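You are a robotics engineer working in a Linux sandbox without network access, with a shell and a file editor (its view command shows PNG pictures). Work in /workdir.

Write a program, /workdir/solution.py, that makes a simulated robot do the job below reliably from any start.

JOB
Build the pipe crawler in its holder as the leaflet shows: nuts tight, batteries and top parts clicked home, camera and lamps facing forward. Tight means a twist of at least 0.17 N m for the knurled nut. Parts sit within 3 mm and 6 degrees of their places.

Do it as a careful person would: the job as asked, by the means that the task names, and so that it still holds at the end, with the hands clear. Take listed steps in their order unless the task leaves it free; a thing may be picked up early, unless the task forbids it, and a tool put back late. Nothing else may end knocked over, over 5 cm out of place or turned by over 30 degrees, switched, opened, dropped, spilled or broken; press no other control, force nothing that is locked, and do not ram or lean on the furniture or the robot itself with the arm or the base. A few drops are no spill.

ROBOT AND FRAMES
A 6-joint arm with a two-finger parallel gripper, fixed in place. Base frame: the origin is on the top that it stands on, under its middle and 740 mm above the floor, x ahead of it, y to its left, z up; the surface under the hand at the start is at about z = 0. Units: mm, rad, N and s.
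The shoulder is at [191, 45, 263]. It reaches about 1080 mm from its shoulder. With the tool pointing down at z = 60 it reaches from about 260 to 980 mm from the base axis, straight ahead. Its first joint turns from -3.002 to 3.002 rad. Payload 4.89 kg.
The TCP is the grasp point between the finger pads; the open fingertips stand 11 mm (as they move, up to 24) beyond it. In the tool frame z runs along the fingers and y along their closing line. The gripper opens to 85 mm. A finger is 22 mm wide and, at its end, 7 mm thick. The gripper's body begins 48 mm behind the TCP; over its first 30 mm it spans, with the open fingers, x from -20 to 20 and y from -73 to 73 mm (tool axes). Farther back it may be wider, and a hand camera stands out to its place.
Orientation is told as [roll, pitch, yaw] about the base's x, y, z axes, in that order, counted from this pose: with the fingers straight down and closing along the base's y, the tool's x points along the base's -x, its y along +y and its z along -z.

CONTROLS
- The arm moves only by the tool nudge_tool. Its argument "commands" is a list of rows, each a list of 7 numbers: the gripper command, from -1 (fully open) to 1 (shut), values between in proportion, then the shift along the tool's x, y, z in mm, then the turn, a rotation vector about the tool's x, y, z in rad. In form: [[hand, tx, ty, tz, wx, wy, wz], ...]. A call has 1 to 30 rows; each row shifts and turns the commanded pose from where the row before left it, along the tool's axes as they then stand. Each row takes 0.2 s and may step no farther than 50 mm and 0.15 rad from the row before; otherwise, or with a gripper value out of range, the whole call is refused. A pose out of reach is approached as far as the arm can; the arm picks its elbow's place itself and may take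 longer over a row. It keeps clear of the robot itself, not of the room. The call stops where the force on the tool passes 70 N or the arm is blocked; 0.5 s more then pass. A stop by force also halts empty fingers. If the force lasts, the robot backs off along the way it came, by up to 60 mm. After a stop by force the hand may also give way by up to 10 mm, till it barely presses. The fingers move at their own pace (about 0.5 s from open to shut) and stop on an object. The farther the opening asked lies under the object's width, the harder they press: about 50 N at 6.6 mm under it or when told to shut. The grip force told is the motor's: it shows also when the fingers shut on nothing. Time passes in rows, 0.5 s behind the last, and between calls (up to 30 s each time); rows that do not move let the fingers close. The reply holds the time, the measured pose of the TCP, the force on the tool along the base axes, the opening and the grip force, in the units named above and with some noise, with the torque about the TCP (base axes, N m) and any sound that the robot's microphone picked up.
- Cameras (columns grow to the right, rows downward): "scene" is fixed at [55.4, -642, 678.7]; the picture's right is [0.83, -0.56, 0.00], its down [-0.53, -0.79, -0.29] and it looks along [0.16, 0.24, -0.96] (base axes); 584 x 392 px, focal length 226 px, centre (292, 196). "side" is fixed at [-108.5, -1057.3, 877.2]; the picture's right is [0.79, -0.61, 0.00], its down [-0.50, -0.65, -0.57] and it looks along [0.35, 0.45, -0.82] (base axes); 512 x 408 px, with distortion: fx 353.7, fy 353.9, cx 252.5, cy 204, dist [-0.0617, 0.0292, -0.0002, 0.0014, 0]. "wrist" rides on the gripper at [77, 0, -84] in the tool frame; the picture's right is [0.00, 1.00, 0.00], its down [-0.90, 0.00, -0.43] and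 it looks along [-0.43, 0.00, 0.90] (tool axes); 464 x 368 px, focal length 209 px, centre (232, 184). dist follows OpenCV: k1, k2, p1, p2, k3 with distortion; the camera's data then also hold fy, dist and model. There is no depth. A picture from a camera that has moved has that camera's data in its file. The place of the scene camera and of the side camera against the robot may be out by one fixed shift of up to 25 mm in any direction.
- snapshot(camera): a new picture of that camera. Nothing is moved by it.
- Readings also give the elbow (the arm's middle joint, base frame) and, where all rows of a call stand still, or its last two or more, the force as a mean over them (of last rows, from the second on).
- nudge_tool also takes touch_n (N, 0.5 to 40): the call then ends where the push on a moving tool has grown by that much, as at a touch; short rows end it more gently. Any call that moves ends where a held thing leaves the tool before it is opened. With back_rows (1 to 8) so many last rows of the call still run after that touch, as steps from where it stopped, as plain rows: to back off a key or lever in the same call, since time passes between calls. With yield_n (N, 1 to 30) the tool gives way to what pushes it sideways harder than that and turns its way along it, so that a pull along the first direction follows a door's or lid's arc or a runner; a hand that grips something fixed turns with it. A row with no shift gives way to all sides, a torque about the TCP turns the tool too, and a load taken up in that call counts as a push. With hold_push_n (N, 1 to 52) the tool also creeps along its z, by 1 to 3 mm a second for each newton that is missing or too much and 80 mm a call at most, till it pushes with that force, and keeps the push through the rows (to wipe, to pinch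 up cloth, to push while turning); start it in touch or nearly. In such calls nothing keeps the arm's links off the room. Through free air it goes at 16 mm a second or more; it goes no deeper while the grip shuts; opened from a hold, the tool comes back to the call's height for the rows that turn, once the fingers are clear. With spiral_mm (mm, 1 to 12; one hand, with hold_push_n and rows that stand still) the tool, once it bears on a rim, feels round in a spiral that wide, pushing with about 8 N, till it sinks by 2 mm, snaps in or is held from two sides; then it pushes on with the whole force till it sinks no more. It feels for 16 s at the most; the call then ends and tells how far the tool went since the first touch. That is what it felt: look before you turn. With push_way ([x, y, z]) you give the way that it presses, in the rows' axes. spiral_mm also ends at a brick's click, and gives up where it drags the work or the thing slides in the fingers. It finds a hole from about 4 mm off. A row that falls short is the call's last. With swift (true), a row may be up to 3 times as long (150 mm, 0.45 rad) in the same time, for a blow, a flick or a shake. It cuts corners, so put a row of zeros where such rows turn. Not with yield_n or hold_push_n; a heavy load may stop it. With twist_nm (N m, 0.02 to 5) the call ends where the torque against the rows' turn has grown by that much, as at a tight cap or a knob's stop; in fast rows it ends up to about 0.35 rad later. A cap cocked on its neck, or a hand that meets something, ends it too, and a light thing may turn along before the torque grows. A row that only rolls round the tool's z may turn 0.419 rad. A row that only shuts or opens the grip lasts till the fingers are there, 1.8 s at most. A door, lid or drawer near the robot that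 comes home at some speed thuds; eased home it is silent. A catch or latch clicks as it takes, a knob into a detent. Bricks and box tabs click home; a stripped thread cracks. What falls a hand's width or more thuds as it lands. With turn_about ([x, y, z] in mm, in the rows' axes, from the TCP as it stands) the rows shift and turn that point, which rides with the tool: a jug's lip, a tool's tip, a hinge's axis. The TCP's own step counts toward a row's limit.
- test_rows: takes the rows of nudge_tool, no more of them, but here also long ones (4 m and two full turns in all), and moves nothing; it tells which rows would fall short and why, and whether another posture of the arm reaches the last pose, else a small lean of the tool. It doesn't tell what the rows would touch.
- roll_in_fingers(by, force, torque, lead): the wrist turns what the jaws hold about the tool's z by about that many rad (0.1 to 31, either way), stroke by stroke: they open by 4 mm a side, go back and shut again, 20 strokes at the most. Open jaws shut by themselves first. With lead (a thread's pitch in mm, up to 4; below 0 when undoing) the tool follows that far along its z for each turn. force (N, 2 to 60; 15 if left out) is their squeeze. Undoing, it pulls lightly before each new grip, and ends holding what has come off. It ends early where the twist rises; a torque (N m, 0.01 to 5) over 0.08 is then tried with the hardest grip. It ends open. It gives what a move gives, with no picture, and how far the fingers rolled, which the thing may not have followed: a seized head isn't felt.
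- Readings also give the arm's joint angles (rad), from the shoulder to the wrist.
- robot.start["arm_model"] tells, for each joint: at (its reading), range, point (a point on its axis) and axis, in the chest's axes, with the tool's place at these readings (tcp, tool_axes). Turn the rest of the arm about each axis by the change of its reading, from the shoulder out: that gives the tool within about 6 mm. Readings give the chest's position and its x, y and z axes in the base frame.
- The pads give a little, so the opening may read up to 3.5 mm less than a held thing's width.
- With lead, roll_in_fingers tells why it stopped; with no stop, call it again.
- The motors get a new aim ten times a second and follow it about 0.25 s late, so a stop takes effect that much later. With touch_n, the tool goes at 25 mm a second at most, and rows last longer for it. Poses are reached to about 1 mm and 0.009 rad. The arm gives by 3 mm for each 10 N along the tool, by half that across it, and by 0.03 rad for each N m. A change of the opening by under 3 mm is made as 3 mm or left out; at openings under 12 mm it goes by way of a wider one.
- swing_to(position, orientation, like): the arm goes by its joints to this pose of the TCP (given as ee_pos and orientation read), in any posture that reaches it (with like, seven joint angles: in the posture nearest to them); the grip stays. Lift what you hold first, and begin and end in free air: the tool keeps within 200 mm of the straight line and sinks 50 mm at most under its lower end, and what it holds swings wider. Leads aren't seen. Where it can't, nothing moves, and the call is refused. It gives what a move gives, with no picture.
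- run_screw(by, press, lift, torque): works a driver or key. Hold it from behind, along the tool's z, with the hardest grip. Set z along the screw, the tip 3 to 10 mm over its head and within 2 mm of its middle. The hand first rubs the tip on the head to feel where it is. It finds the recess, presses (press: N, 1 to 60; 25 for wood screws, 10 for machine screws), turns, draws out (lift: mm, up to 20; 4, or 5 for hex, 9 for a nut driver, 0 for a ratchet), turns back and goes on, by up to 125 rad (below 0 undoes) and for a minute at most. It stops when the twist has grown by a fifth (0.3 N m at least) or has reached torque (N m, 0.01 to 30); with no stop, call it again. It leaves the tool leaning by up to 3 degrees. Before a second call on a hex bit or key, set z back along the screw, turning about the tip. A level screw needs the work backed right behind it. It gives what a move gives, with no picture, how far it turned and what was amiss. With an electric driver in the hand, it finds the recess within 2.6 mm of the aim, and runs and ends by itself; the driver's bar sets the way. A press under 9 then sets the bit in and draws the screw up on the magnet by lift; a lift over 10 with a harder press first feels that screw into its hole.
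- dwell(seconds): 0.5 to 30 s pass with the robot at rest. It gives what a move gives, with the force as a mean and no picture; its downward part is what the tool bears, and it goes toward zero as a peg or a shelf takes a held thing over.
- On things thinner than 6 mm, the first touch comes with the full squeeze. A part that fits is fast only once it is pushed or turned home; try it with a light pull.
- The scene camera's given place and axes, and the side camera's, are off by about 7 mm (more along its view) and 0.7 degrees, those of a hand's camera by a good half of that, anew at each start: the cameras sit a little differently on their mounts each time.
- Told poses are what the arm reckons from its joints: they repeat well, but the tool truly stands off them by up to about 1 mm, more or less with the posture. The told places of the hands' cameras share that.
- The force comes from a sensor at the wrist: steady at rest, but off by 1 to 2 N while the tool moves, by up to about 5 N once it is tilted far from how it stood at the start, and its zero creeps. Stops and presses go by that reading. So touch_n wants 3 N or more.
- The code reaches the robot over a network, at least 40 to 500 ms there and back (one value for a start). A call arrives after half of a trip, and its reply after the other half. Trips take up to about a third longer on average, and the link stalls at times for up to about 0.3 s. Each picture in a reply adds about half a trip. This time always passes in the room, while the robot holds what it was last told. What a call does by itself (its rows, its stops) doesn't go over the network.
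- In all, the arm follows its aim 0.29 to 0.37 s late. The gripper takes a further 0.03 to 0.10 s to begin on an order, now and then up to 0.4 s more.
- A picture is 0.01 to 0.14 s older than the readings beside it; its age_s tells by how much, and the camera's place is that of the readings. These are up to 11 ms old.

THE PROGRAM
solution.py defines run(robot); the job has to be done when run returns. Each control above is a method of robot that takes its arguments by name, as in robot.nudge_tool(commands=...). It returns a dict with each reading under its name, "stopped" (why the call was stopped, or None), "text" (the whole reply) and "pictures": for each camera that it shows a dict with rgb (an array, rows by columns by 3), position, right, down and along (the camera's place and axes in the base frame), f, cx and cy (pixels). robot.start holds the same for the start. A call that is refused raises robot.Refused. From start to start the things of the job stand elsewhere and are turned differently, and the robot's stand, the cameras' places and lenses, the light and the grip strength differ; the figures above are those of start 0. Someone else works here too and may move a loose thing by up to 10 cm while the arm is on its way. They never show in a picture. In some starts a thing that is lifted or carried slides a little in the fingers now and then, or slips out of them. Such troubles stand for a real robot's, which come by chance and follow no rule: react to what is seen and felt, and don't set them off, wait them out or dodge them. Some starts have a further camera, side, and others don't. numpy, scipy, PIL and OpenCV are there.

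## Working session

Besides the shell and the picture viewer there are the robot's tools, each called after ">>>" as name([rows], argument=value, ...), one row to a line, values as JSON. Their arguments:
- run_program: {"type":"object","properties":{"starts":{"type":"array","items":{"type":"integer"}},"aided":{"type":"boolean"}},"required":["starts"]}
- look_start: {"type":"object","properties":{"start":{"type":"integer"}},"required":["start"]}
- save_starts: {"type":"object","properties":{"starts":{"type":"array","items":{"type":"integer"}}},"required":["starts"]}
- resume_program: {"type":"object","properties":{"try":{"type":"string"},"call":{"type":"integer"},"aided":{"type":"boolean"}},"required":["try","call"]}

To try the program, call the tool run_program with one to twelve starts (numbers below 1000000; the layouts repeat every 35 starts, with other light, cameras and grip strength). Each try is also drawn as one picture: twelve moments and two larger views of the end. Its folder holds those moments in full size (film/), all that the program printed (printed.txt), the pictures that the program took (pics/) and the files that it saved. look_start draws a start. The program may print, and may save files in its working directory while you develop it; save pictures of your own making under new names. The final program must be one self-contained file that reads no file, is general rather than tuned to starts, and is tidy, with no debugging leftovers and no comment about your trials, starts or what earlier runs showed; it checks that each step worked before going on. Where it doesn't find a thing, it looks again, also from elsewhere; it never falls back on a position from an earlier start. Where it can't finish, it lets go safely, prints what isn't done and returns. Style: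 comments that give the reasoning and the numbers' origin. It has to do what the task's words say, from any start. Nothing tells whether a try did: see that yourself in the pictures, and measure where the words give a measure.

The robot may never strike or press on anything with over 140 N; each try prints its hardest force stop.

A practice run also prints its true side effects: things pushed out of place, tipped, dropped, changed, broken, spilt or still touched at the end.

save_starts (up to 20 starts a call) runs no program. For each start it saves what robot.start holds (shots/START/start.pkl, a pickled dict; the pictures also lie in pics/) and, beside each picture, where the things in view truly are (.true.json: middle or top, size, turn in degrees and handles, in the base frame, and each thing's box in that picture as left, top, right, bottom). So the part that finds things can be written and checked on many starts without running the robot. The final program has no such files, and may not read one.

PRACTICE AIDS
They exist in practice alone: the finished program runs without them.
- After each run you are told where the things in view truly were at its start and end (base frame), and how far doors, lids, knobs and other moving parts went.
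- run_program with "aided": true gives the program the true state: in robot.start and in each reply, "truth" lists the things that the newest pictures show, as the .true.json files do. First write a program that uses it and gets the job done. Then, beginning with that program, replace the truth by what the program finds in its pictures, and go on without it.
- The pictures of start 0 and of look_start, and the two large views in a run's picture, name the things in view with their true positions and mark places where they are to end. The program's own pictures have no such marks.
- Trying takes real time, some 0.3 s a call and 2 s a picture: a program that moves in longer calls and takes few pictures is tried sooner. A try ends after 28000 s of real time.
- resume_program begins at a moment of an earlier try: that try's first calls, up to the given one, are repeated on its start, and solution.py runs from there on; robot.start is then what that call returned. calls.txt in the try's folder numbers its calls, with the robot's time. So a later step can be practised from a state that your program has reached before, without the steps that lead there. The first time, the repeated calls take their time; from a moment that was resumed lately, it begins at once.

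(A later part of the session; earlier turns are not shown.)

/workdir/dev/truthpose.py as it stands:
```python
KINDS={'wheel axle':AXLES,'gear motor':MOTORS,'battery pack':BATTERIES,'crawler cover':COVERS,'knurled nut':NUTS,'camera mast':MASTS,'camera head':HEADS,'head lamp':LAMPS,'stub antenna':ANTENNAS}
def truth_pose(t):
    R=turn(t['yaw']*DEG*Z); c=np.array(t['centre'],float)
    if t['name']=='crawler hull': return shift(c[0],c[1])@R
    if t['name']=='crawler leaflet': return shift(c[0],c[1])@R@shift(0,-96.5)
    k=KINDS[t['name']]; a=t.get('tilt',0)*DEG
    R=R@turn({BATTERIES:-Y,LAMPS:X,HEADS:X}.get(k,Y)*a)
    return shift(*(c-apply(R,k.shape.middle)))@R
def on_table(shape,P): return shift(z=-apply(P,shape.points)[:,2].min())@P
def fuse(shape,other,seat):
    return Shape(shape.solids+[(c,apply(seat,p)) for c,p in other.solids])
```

```bash
cd /workdir; ls; ls dev dev/src; wc -l dev/src/*; cat dev/build.sh
```

```text
dev
pics
runs
shots
solution.py
start0
dev:
build.sh
drop.py
ed.py
faronly.py
lib0.py
load.py
m2.py
m3.py
measure.py
mont.py
py
retight.py
show.py
spy.py
src
src_011
src_016
src_ctx4_before
src_ctx5_before
stub.py
surveyonly.py
t1.py
t10.py
t2.py
t3.py
t4.py
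t5.py
t6.py
t7.py
t8.py
t9.py
tcal.py
tdbg.py
tdbg2.py
tfit.py
tflip.py
theld.py
theld2.py
thull.py
tlabel.py
tloc.py
tmast.py
tmast2.py
tnutset.py
tparts.py
tplan.py
tplot.py
tr.py
treach.py
truthpose.py
tseat.py
tslide.py
tumble.py

dev/src:
00_head.py
10_shapes.py
15_parts.py
30_arm.py
35_fit.py
40_find.py
50_plan.py
55_hand.py
58_look.py
60_job.py
   94 dev/src/00_head.py
  139 dev/src/10_shapes.py
  132 dev/src/15_parts.py
  121 dev/src/30_arm.py
  143 dev/src/35_fit.py
  234 dev/src/40_find.py
  328 dev/src/50_plan.py
  102 dev/src/55_hand.py
  212 dev/src/58_look.py
  289 dev/src/60_job.py
 1794 total
#!/bin/bash
# build.sh final | dev [extra files]
cd /workdir/dev
mode=$1; shift
case $mode in
 final) cat src/*.py > ../solution.py;;
 dev) cat src/*.py truthpose.py spy.py "$@" > ../solution.py;;
esac
python3 -c "exec(open('/workdir/solution.py').read())" && wc -l ../solution.py
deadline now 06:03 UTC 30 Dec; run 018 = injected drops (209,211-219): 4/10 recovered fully
dev/tumble.py = drop parts on the table & recover (run 019; t*_kind.pkl datasets)
```

```bash
cd /workdir/dev/src; cat 00_head.py 10_shapes.py 15_parts.py
```

```text
"""Builds the pipe crawler in its holder, in the order of the leaflet.

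Every thing is known by a small solid model. Fitting that model to the hand camera's pictures
gives its pose; the same models serve as obstacles for planning. A part that lies on its side,
or out of comfortable reach, is first stood on a free spot. It is then taken from straight above,
felt into its place and checked there: by the snap of its catch, by its torque, or by sight.

Units are mm, rad and N. A pose is a 4 x 4 matrix, in the base frame unless said otherwise.
"""
import collections
import contextlib
import functools
import itertools

import cv2
import numpy as np
from scipy.spatial import ConvexHull
from scipy.spatial.distance import cdist
from scipy.spatial.transform import Rotation

DEG = np.pi / 180
X, Y, Z = np.eye(3)


class Setback(Exception):
    """A step did not work; looking again and planning anew may still get it done."""


class Impasse(Exception):
    """The job can't be finished."""


# ---------------------------------------------------------------------------------------- poses

def shift(x=0.0, y=0.0, z=0.0):
    pose = np.eye(4)
    pose[:3, 3] = x, y, z
    return pose


def turn(vector):
    pose = np.eye(4)
    pose[:3, :3] = cv2.Rodrigues(np.asarray(vector, float))[0]
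    return pose


def frame(y_axis, z_axis, origin):
    """The pose with this z axis, and a y axis as near to the given one as can be."""
    z_axis = unit(z_axis)
    y_axis = unit(y_axis - z_axis * (y_axis @ z_axis))
    pose = shift(*origin)
    pose[:3, :3] = np.c_[np.cross(y_axis, z_axis), y_axis, z_axis]
    return pose


def inverse(pose):
    return np.linalg.inv(pose)


def apply(pose, points):
    return points @ pose[:3, :3].T + pose[:3, 3]


def unit(vectors):
    return vectors / (np.linalg.norm(vectors, axis=-1, keepdims=True) + 1e-12)


def turn_vector(pose):
    return Rotation.from_matrix(pose[:3, :3]).as_rotvec()


def angle_between(a, b):
    return np.arccos(np.clip(((a[:3, :3] * b[:3, :3]).sum() - 1) / 2, -1, 1))


def distance(a, b):
    return np.linalg.norm(a[:3, 3] - b[:3, 3])


def blend(a, b, share):
    """The pose that lies this share of the straight way from a to b."""
    pose = a @ turn(share * turn_vector(inverse(a) @ b))
    pose[:3, 3] += share * (b[:3, 3] - a[:3, 3])
    return pose


def wrap(angle):
    return (angle + np.pi) % (2 * np.pi) - np.pi


def ramp(value, zero, one):
    return np.clip((value - zero) / (one - zero), 0, 1)


# --------------------------------------------------------------------------------------- shapes

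BLACK, METAL, YELLOW, ORANGE, RED, GREEN, BLUE, PRINT, PAPER, BENCH = range(10)


def box(x, y, z, rounding=0.0):
    """Corner points of a box. A span is (from, to), or one number for that much to each side."""
    spans = np.array([(-s, s) if np.isscalar(s) else s for s in (x, y, z)], float)
    signs = np.array(list(itertools.product((-1, 1), repeat=3)))
    half = (spans[:, 1] - spans[:, 0])[None] / 2
    if rounding:
        arcs = [v for v in itertools.product(range(3), repeat=3) if sum(v) == 2]
        half = half - rounding + rounding * unit(np.array(arcs, float))
    return spans.mean(1) + (signs[:, None] * half).reshape(-1, 3)


def rod(axis, span, radius, at=(0, 0), end_radius=None, sides=16):
    """Corner points of a cylinder or cone along the x, y or z axis (0, 1 or 2)."""
    angles = np.arange(sides) * 2 * np.pi / sides
    circle = np.c_[np.cos(angles), np.sin(angles)]
    return np.vstack([np.insert(circle * r + at, axis, level, axis=1)
                      for level, r in zip(span, (radius, end_radius or radius))])


class Shape:
    """A union of convex solids, each given as (colour, corner points).

    Marks (holes, pockets, print) are solids that stand 0.2 mm proud of the face that bears them:
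    so they show their outline and colour like any other solid. They are no obstacles.
    """

    def __init__(self, solids, marks=()):
        self.solids, self.marks = list(solids), list(marks)
        self.colours = np.array([colour for colour, _ in [*solids, *marks]])
        planes, edges, bulk = [], [], np.zeros(BENCH)
        for colour, points in [*solids, *marks]:
            hull = ConvexHull(points)
            bulk[colour] += hull.volume * (len(planes) < len(solids))
            planes.append(np.unique(hull.equations.round(4), axis=0))
            normals = hull.equations[:, :3]
            for face, corner in np.ndindex(hull.neighbors.shape):
                other = hull.neighbors[face, corner]
                if face < other and normals[face] @ normals[other] < 0.9999:
                    ends = points[np.delete(hull.simplices[face], corner)]
                    edges.append([*ends, normals[face], normals[other]])
        self.planes = np.vstack(planes).astype(np.float32)
        self.first_plane = np.cumsum([0] + [len(p) for p in planes[:-1]])
        self.edges = np.array(edges)
        self.points = np.vstack([points for _, points in solids])
        self.low, self.high = self.points.min(0), self.points.max(0)
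        self.middle = (self.low + self.high) / 2
        self.main_colours = [colour for colour in set(self.colours) if bulk[colour] > bulk.max() / 5]
        self.radius = np.linalg.norm(self.points - self.middle, axis=1).max()

    def joined(self, other, pose):
        """This shape with another one fixed to it in this pose."""
        return Shape(*[own + [(colour, apply(pose, points)) for colour, points in added]
                       for own, added in ((self.solids, other.solids), (self.marks, other.marks))])

    def hit(self, eye, rays):
        """For each ray from the eye: how many ray lengths to the first solid, and its colour."""
        room = -(self.planes[:, :3] @ eye + self.planes[:, 3]).astype(np.float32)[:, None]
        rate = self.planes[:, :3] @ rays.T.astype(np.float32) + np.float32(1e-9)
        crossing = room / rate
        enter = np.maximum.reduceat(np.where(rate < 0, crossing, 0), self.first_plane)
        leave = np.minimum.reduceat(np.where(rate > 0, crossing, np.inf), self.first_plane)
        enter[enter >= leave] = np.inf
        depth = enter.min(0)
        return depth, np.where(np.isfinite(depth), self.colours[enter.argmin(0)], -1)

    def outline(self, eye, spacing):
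        """Points on the contours and creases that the eye sees, and the edges' directions there."""
        start, end, left, right = self.edges.transpose(1, 0, 2)
        seen_left, seen_right = ((eye - start) * left).sum(1) > 0, ((eye - start) * right).sum(1) > 0
        crease = (left * right).sum(1) < 0.55
        shown = (seen_left ^ seen_right) | (seen_left & crease)
        start, way = start[shown], (end - start)[shown]
        lengths = np.linalg.norm(way, axis=1)
        ends = np.cumsum(lengths)
        along = np.arange(spacing / 2, lengths.sum(), spacing)
        edge = np.searchsorted(ends, along)
        points = start[edge] + way[edge] * (1 - (ends[edge] - along) / lengths[edge])[:, None]
        free = self.hit(eye, points - eye)[0] > 1 - 0.15 / np.linalg.norm(points - eye, axis=1)
        return points[free], unit(way[edge][free])

    def clearance(self, points):
        """A lower bound of each point's distance from the shape; below 0 inside it."""
        heights = self.planes[:, :3] @ points.T + self.planes[:, 3:]
        return np.maximum.reduceat(heights, self.first_plane)[:len(self.solids)].min(0)


# The kit's dimensions, by photogrammetry with the hand camera. Each part's frame is as it sits
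# in the crawler: x forward, z up, the origin in the middle of its foot (an axle's: on its axis).
BOTH = (-1, 1)
AXLE_X, STUD_X, BATTERY_X = 79, 60, 37
AXLE_Z, POCKET_FLOOR, HULL_TOP, COVER_TOP, STUD_TOP, MAST_TOP = 38, 27, 44, 72, 82, 112
LAMP_X, LAMP_Y, ANTENNA_X = 94, 16, -94
PEG = 7

# The hull's and the holder's origin is on the table.
HULL_SOLIDS = [(METAL, box(110, 29, (22, HULL_TOP))),
               *[(METAL, rod(2, (HULL_TOP, STUD_TOP), 2.9, (s * STUD_X, 0), sides=10)) for s in BOTH]]
HULL_POCKETS = [(METAL, box((x - half, x + half), y, (40, HULL_TOP + 0.2))) for x, half, y in [
    (0, 17.8, 18.8), *[(s * BATTERY_X, 12.8, 18.8) for s in BOTH],
    *[(s * AXLE_X, half, y) for s in BOTH
      for half, y in ((11.8, 18.8), (4.8, (-28.8, -18.8)), (4.8, (18.8, 28.8)))]]]
HOLDER_SOLIDS = [(BLACK, box(50, 60, (0, 3))), (BLACK, box(115, 17, (0, 30)))]
HULL = Shape(HULL_SOLIDS, HULL_POCKETS)
HULL_IN_HOLDER = Shape(HULL_SOLIDS + HOLDER_SOLIDS, HULL_POCKETS)
AXLE = Shape([*[(BLACK, rod(1, (32 * s, 48 * s), 33, sides=24)) for s in BOTH],
              (METAL, rod(1, (-33, 33), 4, sides=10)), (YELLOW, rod(1, (-5.9, 5.9), 8.8))],
             [(YELLOW, rod(1, (31.6 * s, 48.4 * s), 18.8)) for s in BOTH])
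MOTOR = Shape([(BLACK, box(16.8, 17.9, (0, 24))), (METAL, rod(0, (-17, 17), 12, (0, 25)))])
BATTERY = Shape([(BLUE, box(12, 17.9, (0.3, 36.9)))],
                [(PRINT, box(12.2, 11.5, (27.5, 33))), (PRINT, box(12.2, 9.5, (18.5, 24)))])
COVER = Shape([(YELLOW, box(109.8, 29, (0, 27.8))), (BLACK, box(6.8, 6.8, (27.8, 34.8))),
               *[(BLACK, box(3.8, 3.8, (27.8, 34.8)) + (x, y, 0))
                 for x, y in ((ANTENNA_X, 0), (LAMP_X, LAMP_Y), (LAMP_X, -LAMP_Y))]],
              [(BLACK, rod(2, (20, 28), 3.8, (s * STUD_X, 0), sides=12)) for s in BOTH])
NUT = Shape([(RED, rod(2, (5.2, 15.2), 12.7, sides=24)), (RED, rod(2, (0, 5.2), 7, sides=16))],
            [(BLACK, rod(2, (-0.2, 15.4), 3.2, sides=12))])
MAST = Shape([(METAL, box(13.8, 13.8, (0, 13.8))), (METAL, box(8.6, 8.6, (13.8, 39.8))),
              (BLACK, box(4.8, 4.8, (39.8, 47.3)))], [(BLACK, box(7.4, 7.4, (-0.2, 5)))])
HEAD = Shape([(GREEN, box(14, 14, (0, 9.1))), (GREEN, box((-20, 16), 16, (9.1, 40), 3.3)),
              (BLACK, rod(0, (16, 24.8), 11.9, (0, 25)))], [(BLACK, box(5.5, 5.5, (-0.2, 5)))])
LAMP = Shape([(BLACK, box(10, 10, (0, 9))), (BLACK, box(10, 10, (7, 27.7), 1.5)),
              (METAL, rod(0, (10, 14), 7.4, (0, 18.5)))], [(BLACK, box(4.5, 4.5, (-0.2, 5)))])
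ANTENNA = Shape([(ORANGE, box(10.9, 10.9, (0, 9))), (ORANGE, rod(2, (9, 14), 10.7)),
                 (ORANGE, rod(2, (14, 18), 10.7, end_radius=6)),
                 (ORANGE, rod(2, (17, 55.5), 5.9, end_radius=4.9, sides=12))],
                [(BLACK, box(4.5, 4.5, (-0.2, 5)))])
# What is only kept clear of. The leaflet leans back by 27 degrees; its origin is on its lower edge.
LEAFLET = Shape([(PAPER, apply(turn(-27 * DEG * X), box(210, (0, 2), (0, 297))))])
WALL = Shape([(METAL, box(2000, (190, 900), (0, 2000)))])
BIN = Shape([(RED, box(75, 118, (0, 125)))])
STAND = Shape([(BLACK, box((-130, 152), (-212, 145), (0, 100))),
               (BLACK, rod(2, (100, 330), 78, (60, 0))), (BLACK, rod(2, (100, 1200), 36, (-90, -160)))])


# ---------------------------------------------------------------------------------------- parts

class Thing:
    def __init__(self, shape, pose=None):
        self.shape, self.pose = shape, pose

    @property
    def middle(self):
        return apply(self.pose, self.shape.middle)

    def clearance(self, points):
        return self.shape.clearance(apply(inverse(self.pose), points))

    def overlaps(self, other):
        """Whether the two reach well into each other."""
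        return other.clearance(apply(self.pose, (self.shape.points + self.shape.middle) / 2)).min() < 0

    def hit(self, eye, rays):
        return self.shape.hit(apply(inverse(self.pose), eye), rays @ self.pose[:3, :3])


class Kind:
    """A kind of part.

    folds: in how many turns about its z axis it looks and works the same.
    ups:   its directions that can point up when it rests on the table, the usual one first.
    grips: (closing line, middle, width) for each pair of faces by which it can be moved about.
    hold:  (closing line, fingertips' place, width) for fitting it from above.
    entry: how far above its seat it starts to engage.
    joint: what keeps it there: "weight", "click" or "thread".
    rolls: whether it is round about its y axis.
    """

    def __init__(self, name, shape, folds, ups, grips, hold, entry, joint, rolls=False):
        self.name, self.shape, self.entry, self.joint = name, shape, entry, joint
        self.twins = [turn(2 * np.pi * k / folds * Z) for k in range(folds)]
        self.alike = [twin @ turn(k * 15 * DEG * Y) for twin in self.twins for k in range(24 if rolls else 1)]
        self.ups = unit(np.array(ups, float))
        self.grips, self.hold = grips, hold

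    def yaws(self, up):
        """Turns about the vertical that a search has to try; they shift its far ends by 7 mm at most."""
        span = 2 * np.pi / (len(self.twins) if abs(up[2]) > 0.99 else 1)
        return np.linspace(0, span, int(np.ceil(span / min(20 * DEG, 14 / self.shape.radius))), endpoint=False)

    def plainest(self, pose):
        """Of the poses that look the same, the one that is nearest to a way of resting."""
        return max((pose @ same for same in self.alike), key=lambda same: (self.ups @ same[2, :3]).max() + same[2, 2] / 99)

    def askew(self, pose, other):
        """The angle between two poses of the part, leaving out turns that make no difference."""
        return min(angle_between(pose @ same, other) for same in self.alike)

    def lodged(self, pose, seat):
        """Whether the part has entered this seat, so that a push or a turn may get it home."""
        x, y, z = pose[:3, 3] - seat[:3, 3]
        return np.hypot(x, y) < 8 and z < self.entry - 1 and self.askew(pose, seat) < 16 * DEG

    def settled(self, pose):
        """The direction that comes out on top if the part is put down as it is."""
        return self.ups[np.argmax(self.ups @ pose[2, :3])]

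    def attitudes(self):
        """Turns some 25 degrees apart that cover all the ways in which the part can look."""
        chosen, alike = np.eye(4)[None], np.array(self.alike)
        for vector in Rotation.random(4000, random_state=0).as_rotvec():
            traces = np.einsum("aij,bij->ab", chosen[:, :3, :3], (turn(vector) @ alike)[:, :3, :3])
            if traces.max() < 1 + 2 * np.cos(25 * DEG):
                chosen = np.vstack([chosen, [turn(vector)]])
        return chosen

    def resting(self, up):
        """Its pose on the table with this direction up and its middle over the origin."""
        pose = inverse(frame(X if abs(up[1]) > 0.7 else Y, up, np.zeros(3)))
        x, y, _ = apply(pose, self.shape.middle)
        return shift(-x, -y, -(self.shape.points @ up).min()) @ pose


class Part(Thing):
    """A loose part; its pose is None while its whereabouts are unknown."""

    def __init__(self, kind, pose=None):
        super().__init__(kind.shape, pose)
        self.kind = kind
        self.last_place = None

    def lose(self, place):
        """Forgets the pose, but not where to look first."""
        self.pose, self.last_place = None, place


AXLES = Kind("wheel axle", AXLE, 2, [Z, Y],
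             [(Y, (0, 40, 19), 16), (Y, (0, -40, 19), 16), (X, (0, 0, 0), 17.6), (X, (0, 40, 0), 66)],
             (Y, (0, 40, 9), 16), 16, "weight", rolls=True)
MOTORS = Kind("gear motor", MOTOR, 2, [Z, X, Y],
              [(X, (0, 0, 22), 34), (Y, (0, 0, 15), 35.8)], (X, (0, 0, 19), 34), 17, "weight")
BATTERIES = Kind("battery pack", BATTERY, 2, [X, Z, Y, -Z],
                 [(Y, (0, 0, 22), 35.8), (X, (0, 0, 22), 24), (Z, (0, 0, 18.6), 36.6)],
                 (Y, (0, 0, 20), 35.8), 17, "click")
COVERS = Kind("cover", COVER, 1, [Z, -Z, Y, -Y],
              [*[(Y, (x, 0, 17), 58) for x in (0, -40, 40, -75, 75)], (X, (0, 0, 31), 13.6)],
              (Y, (0, 0, 8), 58), 38, "weight")
NUTS = Kind("knurled nut", NUT, 12, [Z, -Z, X],
            [(turn(k * 30 * DEG * Z)[:3, 1], (0, 0, 10), 25.4) for k in range(6)],
            (Y, (0, 0, 4), 25.4), STUD_TOP - COVER_TOP, "thread")
MASTS = Kind("camera mast", MAST, 4, [(-1, 0, -0.197), Z],
             [*[(c, (0, 0, z), w) for z, w in ((9, 27.6), (32, 17.2)) for c in (Y, X)], (Z, (0, 0, 23.6), 47.3)],
             (Y, (0, 0, 15), 17.2), PEG, "click")
HEADS = Kind("camera head", HEAD, 1, [Y, -Y, Z, -Z, X],
             [(X, (2.4, 0, 25), 44.8), (Y, (-2, 0, 25), 32), (Z, (0, 0, 20), 40)],
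             (Y, (0, 0, 13), 32), 7.5, "click")
LAMPS = Kind("head lamp", LAMP, 1, [Y, -Y, Z, -Z, X, -X],
             [(X, (2, 0, 18.5), 24), (Y, (0, 0, 16), 20), (Z, (0, 0, 13.8), 27.7)],
             (X, (2, 0, 13), 24), PEG, "click")
ANTENNAS = Kind("antenna", ANTENNA, 4, [(-1, 0, -0.135), Z],
                [(c, (0, 0, z), w) for z, w in ((7, 21.8), (36, 11.2)) for c in (Y, X)],
                (Y, (0, 0, 3), 21.8), PEG, "click")

# The leaflet's steps, each with the part's seat in the hull's frame.
STEPS = [*[(AXLES, shift(s * AXLE_X, 0, AXLE_Z)) for s in BOTH],
         (MOTORS, shift(0, 0, POCKET_FLOOR)),
         *[(BATTERIES, shift(s * BATTERY_X, 0, POCKET_FLOOR)) for s in BOTH],
         (COVERS, shift(0, 0, HULL_TOP)),
         *[(NUTS, shift(s * STUD_X, 0, COVER_TOP)) for s in BOTH],
         (MASTS, shift(0, 0, COVER_TOP)),
         (HEADS, shift(0, 0, MAST_TOP)),
         (ANTENNAS, shift(ANTENNA_X, 0, COVER_TOP)),
         *[(LAMPS, shift(LAMP_X, s * LAMP_Y, COVER_TOP)) for s in BOTH]]
FINISHED = functools.reduce(lambda shape, step: shape.joined(step[0].shape, step[1]), STEPS, HULL_IN_HOLDER)
```

```bash
cd /workdir/dev/src; cat 30_arm.py 35_fit.py
```

```text
# -------------------------------------------------------------------------------------- the arm

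def fingertip(gap):
    """How far the fingertips stand beyond the TCP: they swing on 57.5 mm links, from 11 to 24."""
    return np.sqrt(57.5 ** 2 - (gap / 2 - 5.5) ** 2) - 33


def finger_solids(gap):
    """Pad, finger back, knuckle and the two links of each finger, as 8 corners in the tool frame."""
    y, z = gap / 2, fingertip(gap)

    def bar(half_x, y_from, z_from, y_to, z_to):
        return np.array([(x, span[side], level) for x in (-half_x, half_x) for side in (0, 1)
                         for span, level in ((y_from, z_from), (y_to, z_to))])

    finger = [box(11, (y, y + 7), (z - 38, z)),
              bar(8, (y + 7, y + 15), z - 38, (y + 7, y + 12), z - 10),
              box(14, (y + 1, y + 16), (z - 52, z - 37)),
              bar(20, (6, 21), -78, (y + 1, y + 15), z - 39),
              bar(14, (30, 73), -78 + (85 - gap) / 4, (y + 10, y + 33), z - 45)]
    return [solid * (1, side, 1) for solid in finger for side in BOTH]


def lattice(corners, spacing):
    """Points all over the faces of a solid whose 8 corners come in the order of box()."""
    corners = corners.reshape(2, 2, 2, 3)
    counts = [int(np.linalg.norm(np.diff(corners, axis=k), axis=-1).max() / spacing) + 2
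              for k in range(3)]
    weights = [np.linspace((1, 0), (0, 1), count) for count in counts]
    outer = np.ones(counts, bool)
    outer[1:-1, 1:-1, 1:-1] = False
    return np.einsum("ai,bj,ck,ijkn->abcn", *weights, corners)[outer]


def as_balls(points, radius=0.0):
    return np.c_[points, np.full(len(points), radius)]


def move_balls(pose, balls):
    return np.c_[apply(pose, balls[:, :3]), balls[:, 3]]


@functools.lru_cache(maxsize=None)
def finger_balls(gap):
    return as_balls(np.vstack([lattice(solid, 9) for solid in finger_solids(gap)]))


# The gripper's body and the camera on its arm, in the tool frame, with some 5 mm to spare.
BODY_BALLS = np.vstack([as_balls(lattice(box(16, 30, (-75, -52)), 12), 4),
                        as_balls(lattice(box(8, 60, (-88, -78)), 12), 12),
                        as_balls(np.linspace((0, 0, -100), (0, 0, -260), 9), 46),
                        as_balls(lattice(box((66, 98), 14, (-112, -84)), 12), 12),
                        as_balls(np.linspace((80, 0, -115), (40, 0, -145), 4), 20)])


class Arm:
    """Closed-form kinematics, in the posture of the start: elbow up, wrist behind the tool."""

    def __init__(self, start):
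        model = start["arm_model"]
        first, shoulder, _, elbow, wrist, bend, flange = np.array(model["point"])
        across, along_link = np.array(model["axis"])[[1, 5]]
        self.origin = first + start["chest position"]
        self.upper = np.linalg.norm(np.cross(elbow - shoulder, across))
        self.fore = np.linalg.norm(np.cross(wrist - elbow, across))
        self.offset = (flange - first) @ across
        self.link = (bend - flange) @ along_link
        self.tool = (model["tcp"] - bend) @ model["axis"][6]

    def polar(self, point):
        x, y = point[:2] - self.origin[:2]
        return np.hypot(x, y), np.arctan2(y, x)

    def solve(self, pose):
        """The six joint angles for a tool pose, or None."""
        crossing = pose[:3, 3] - self.tool * pose[:3, 2]
        radius, bearing = self.polar(crossing)
        if radius < self.offset + 60:
            return None
        pan = bearing - np.arcsin(self.offset / radius)
        cos, sin = np.cos(pan), np.sin(pan)
        axes = np.array([[cos, sin, 0], [-sin, cos, 0], [0, 0, 1]]) @ pose[:3, :3]
        lean = np.arctan2(axes[0, 2], -axes[2, 2])
        link = np.array([np.cos(lean), 0, np.sin(lean)])
        out = np.sqrt(radius ** 2 - self.offset ** 2) - self.link * link[0]
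        up = crossing[2] - self.origin[2] - self.link * link[2]
        bent = (out ** 2 + up ** 2 - self.upper ** 2 - self.fore ** 2) / (2 * self.upper * self.fore)
        elbow, bend = np.arccos(np.clip([bent, axes[1, 2]], -1, 1))
        lift = np.arctan2(out, up) - np.arctan2(self.fore * np.sin(elbow), self.upper + self.fore * bent)
        roll = np.arctan2(link @ axes[:, 1], -link @ axes[:, 0])
        joints = np.array([pan, lift, elbow, lift + elbow + lean, bend, roll])
        # The joints' ranges, cut where the arm is stretched, folded onto itself or singular.
        low, high = (-2.9, -0.35, 0.07, -0.3, 0.3, -3.0), (2.9, 1.9, 2.72, 3.9, 2.75, 3.0)
        return joints if np.all(joints > low) and np.all(joints < high) else None

    def links(self, joints):
        """The elbow, the forearm's end, and the two wrist joints, turned back to the first joint's zero."""
        _, lift, elbow, wrist = joints[:4]
        lean = wrist - lift - elbow
        knee = self.upper * np.array([np.sin(lift), 0, np.cos(lift)])
        end = knee + self.fore * np.array([np.sin(lift + elbow), 0, np.cos(lift + elbow)])
        beside = end + self.offset * Y
        return knee, end, beside, beside + self.link * np.array([np.cos(lean), 0, np.sin(lean)])

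    def pose(self, joints):
        pan, lift, elbow, wrist, bend, roll = joints
        return (shift(*self.origin) @ turn(pan * Z) @ shift(*self.links(joints)[3])
                @ turn((lift + elbow - wrist) * Y) @ turn((np.pi / 2 - bend) * X)
                @ turn(np.pi * Y) @ turn(roll * Z) @ shift(z=self.tool))

    def balls(self, joints):
        """The upper arm and the forearm, and the wrist, as two sets of balls (x, y, z, radius)."""
        knee, end, beside, crossing = self.links(joints)
        side, turned = self.offset * Y, shift(*self.origin) @ turn(joints[0] * Z)
        shares = np.linspace(0, 1, 10)[:, None]
        rods = [move_balls(turned, as_balls(a + shares * (b - a), radius)) for a, b, radius in (
            (side, knee + side, 62), (knee, end, 48), (end - 20 * Y, beside, 48),
            (1.2 * beside - 0.2 * crossing, crossing, 48))]
        return np.vstack(rods[:2]), np.vstack(rods[2:])


# ------------------------------------------------------------------- fitting shapes to pictures

# How far a pose may be out before a fit: shifts along and turns about x, y and z.
ON_TABLE = np.array([30, 30, 0.3, 0.01, 0.01, 0.5])
UPRIGHT = np.array([30, 30, 8, 0.01, 0.01, 0.5])
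ANYHOW = np.array([30, 30, 30, 0.5, 0.5, 0.5])
MOUNTING = np.array([4, 4, 4, 0.008, 0.008, 0.008])         # as given for the hand camera


@functools.lru_cache(maxsize=None)
def gripper_shape(gap):
    """What the hand camera sees of the gripper, widened by 1.5 mm to take in its blurred rim."""
    solids = [*finger_solids(gap), box(24, 36, (-90, -50))]
    return Shape([(BLACK, (solid[:, None] + box(1.5, 1.5, 1.5)).reshape(-1, 3)) for solid in solids])


def screw(pose, motion, axes):
    """The pose, shifted along and turned about the axes of a frame."""
    return axes @ shift(*motion[:3]) @ turn(motion[3:]) @ inverse(axes) @ pose


def camera_pose(picture):
    pose = shift(*picture["position"])
    pose[:3, :3] = np.c_[picture["right"], picture["down"], picture["along"]]
    return pose


class View:
    """A picture with its camera's pose, and the parts of the robot that may be in it."""

    def __init__(self, picture, error=np.eye(4), robot=()):
        self.told = camera_pose(picture)
        self.pose = self.told @ error
        self.robot = list(robot)
        self.rgb = picture["rgb"].astype(np.float32)
        self.size = np.array(self.rgb.shape[1::-1])
        # The given centre counts from the first pixel's corner, not from its middle.
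        self.focal, self.centre = picture["f"], np.array([picture["cx"], picture["cy"]]) - 0.5

    @property
    def eye(self):
        return self.pose[:3, 3]

    def project(self, points):
        local = (points - self.eye) @ self.pose[:3, :3]
        return local[..., :2] / np.maximum(local[..., 2:], 1) * self.focal + self.centre

    def rays(self, pixels):
        """Through each pixel, one step of depth long."""
        return np.c_[(pixels - self.centre) / self.focal, np.ones(len(pixels))] @ self.pose[:3, :3].T

    def depth(self, points):
        return (points - self.eye) @ self.pose[:3, 2]

    def frames(self, pixels):
        return np.all((pixels > 2) & (pixels < self.size - 3), axis=-1)

    def passes(self, rays, thing):
        """Which rays go through the ball round the thing."""
        ahead = thing.middle - self.eye
        return ahead @ ahead - np.maximum(unit(rays) @ ahead, 0) ** 2 < thing.shape.radius ** 2

    def nearest(self, pixels, things):
        """The depth at which each pixel meets the robot or one of the things."""
        rays, depth = self.rays(pixels), np.full(len(pixels), np.inf)
        for thing in [*self.robot, *things]:
            near = self.passes(rays, thing)
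            if near.any():
                depth[near] = np.minimum(depth[near], thing.hit(self.eye, rays[near])[0])
        return depth

    def sees(self, points, things=()):
        pixels = self.project(points)
        return self.frames(pixels) & (self.depth(points) > 20) & (self.depth(points) < self.nearest(pixels, things))

    @staticmethod
    def sample(image, pixels):
        """The image's values at an array of (column, row) pairs, with two leading axes."""
        return cv2.remap(image, pixels.astype(np.float32), None, cv2.INTER_LINEAR, borderMode=cv2.BORDER_REPLICATE)

    def edges(self, thing, reach, others):
        """Pairs points of the thing's outline with the picture's edges up to reach pixels away.

        Gives the points, the change of their pixel across the edge for each mm that they move,
        how many pixels they miss the edge by, and how sure that edge is (0 to 1).
        """
        mm_per_pixel = np.linalg.norm(thing.middle - self.eye) / self.focal
        points, ways = thing.shape.outline(apply(inverse(thing.pose), self.eye),
                                           max(2 * mm_per_pixel, thing.shape.radius / 30))
        points, ways = apply(thing.pose, points), ways @ thing.pose[:3, :3].T
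        seen = self.sees(points, others)
        if not seen.any():
            return np.zeros((0, 3)), np.zeros((0, 3)), np.zeros(0), np.zeros(0)
        points, pixels = points[seen], self.project(points[seen])
        along = unit(self.project(points + 0.1 * ways[seen]) - pixels)
        across = along[:, ::-1] * (1, -1)
        steps = np.arange(-reach - 1, reach + 1.01, 0.25)
        line = pixels[:, None] + steps[:, None] * across[:, None]
        profile = sum(self.sample(self.rgb, line + k * along[:, None]) for k in (-1, 0, 1)) / 3
        contrast = np.linalg.norm(profile[:, 6:] - profile[:, :-6], axis=2)
        before, here, after = contrast[:, :-2], contrast[:, 1:-1], contrast[:, 2:]
        # A strong edge wins, but only up to a point: a nearer one of fair contrast goes first.
        merit = np.sqrt(here) * (here >= after) * (here > before) * np.exp(-(steps[4:-4] / reach) ** 2)
        best = np.arange(len(points)), merit.argmax(1)
        misses = steps[4:-4][best[1]] + (before - after)[best] / 8 / np.minimum(
            (before - 2 * here + after)[best], -1e-3)
        slopes = np.c_[across * self.focal, -(across * (pixels - self.centre)).sum(1)] @ self.pose[:3, :3].T
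        sureness = ramp(here[best], 6, 20) * (merit[best] > 0)
        return points, slopes / self.depth(points)[:, None], np.clip(misses, -reach, reach), sureness


def fit(thing, views, slack=ON_TABLE, others=(), reaches=(4, 2.5, 1.5, 1.5), mounting=None):
    """Moves the thing till its outline lies on the pictures' edges; gives the share that does.

    With a mounting slack, the camera's place on the hand is corrected along with it.
    """
    axes = shift(*thing.middle)
    prior = np.r_[slack, np.full(6, 1e-6) if mounting is None else mounting] ** -2.0
    moved, share = np.zeros(12), 0.0
    for reach in reaches:
        rows = [np.zeros((0, 15))]
        for view in views:
            points, slopes, misses, sureness = view.edges(thing, reach, others)
            rates = [np.c_[slopes @ at[:3, :3], np.cross(points - at[:3, 3], slopes) @ at[:3, :3]]
                     for at in (axes, view.pose)]
            # Neighbouring points err alike, by about half a pixel: a view counts as 40 points at most.
            rows.append(np.c_[rates[0], -rates[1], misses, sureness, 4 * sureness * 40 / max(len(points), 40)])
        rows = np.vstack(rows)
        if len(rows) < 8:
            return 0.0
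        rates, (misses, sureness, weights), step = rows[:, :12], rows[:, 12:].T, np.zeros(12)
        for width in (reach, reach / 2, reach / 3):
            weighted = rates.T * weights / (1 + ((misses - rates @ step) / width) ** 2) ** 2
            step = np.linalg.solve(weighted @ rates + np.diag(prior), weighted @ misses - prior * moved)
        moved += step
        thing.pose, axes = screw(thing.pose, step[:6], axes), shift(*axes[:3, :3] @ step[:3]) @ axes
        if mounting is not None:
            for view in views:
                view.pose = screw(view.pose, step[6:], view.pose)
        share = np.mean(sureness * np.exp(-(misses - rates @ step) ** 2))
    return share
```

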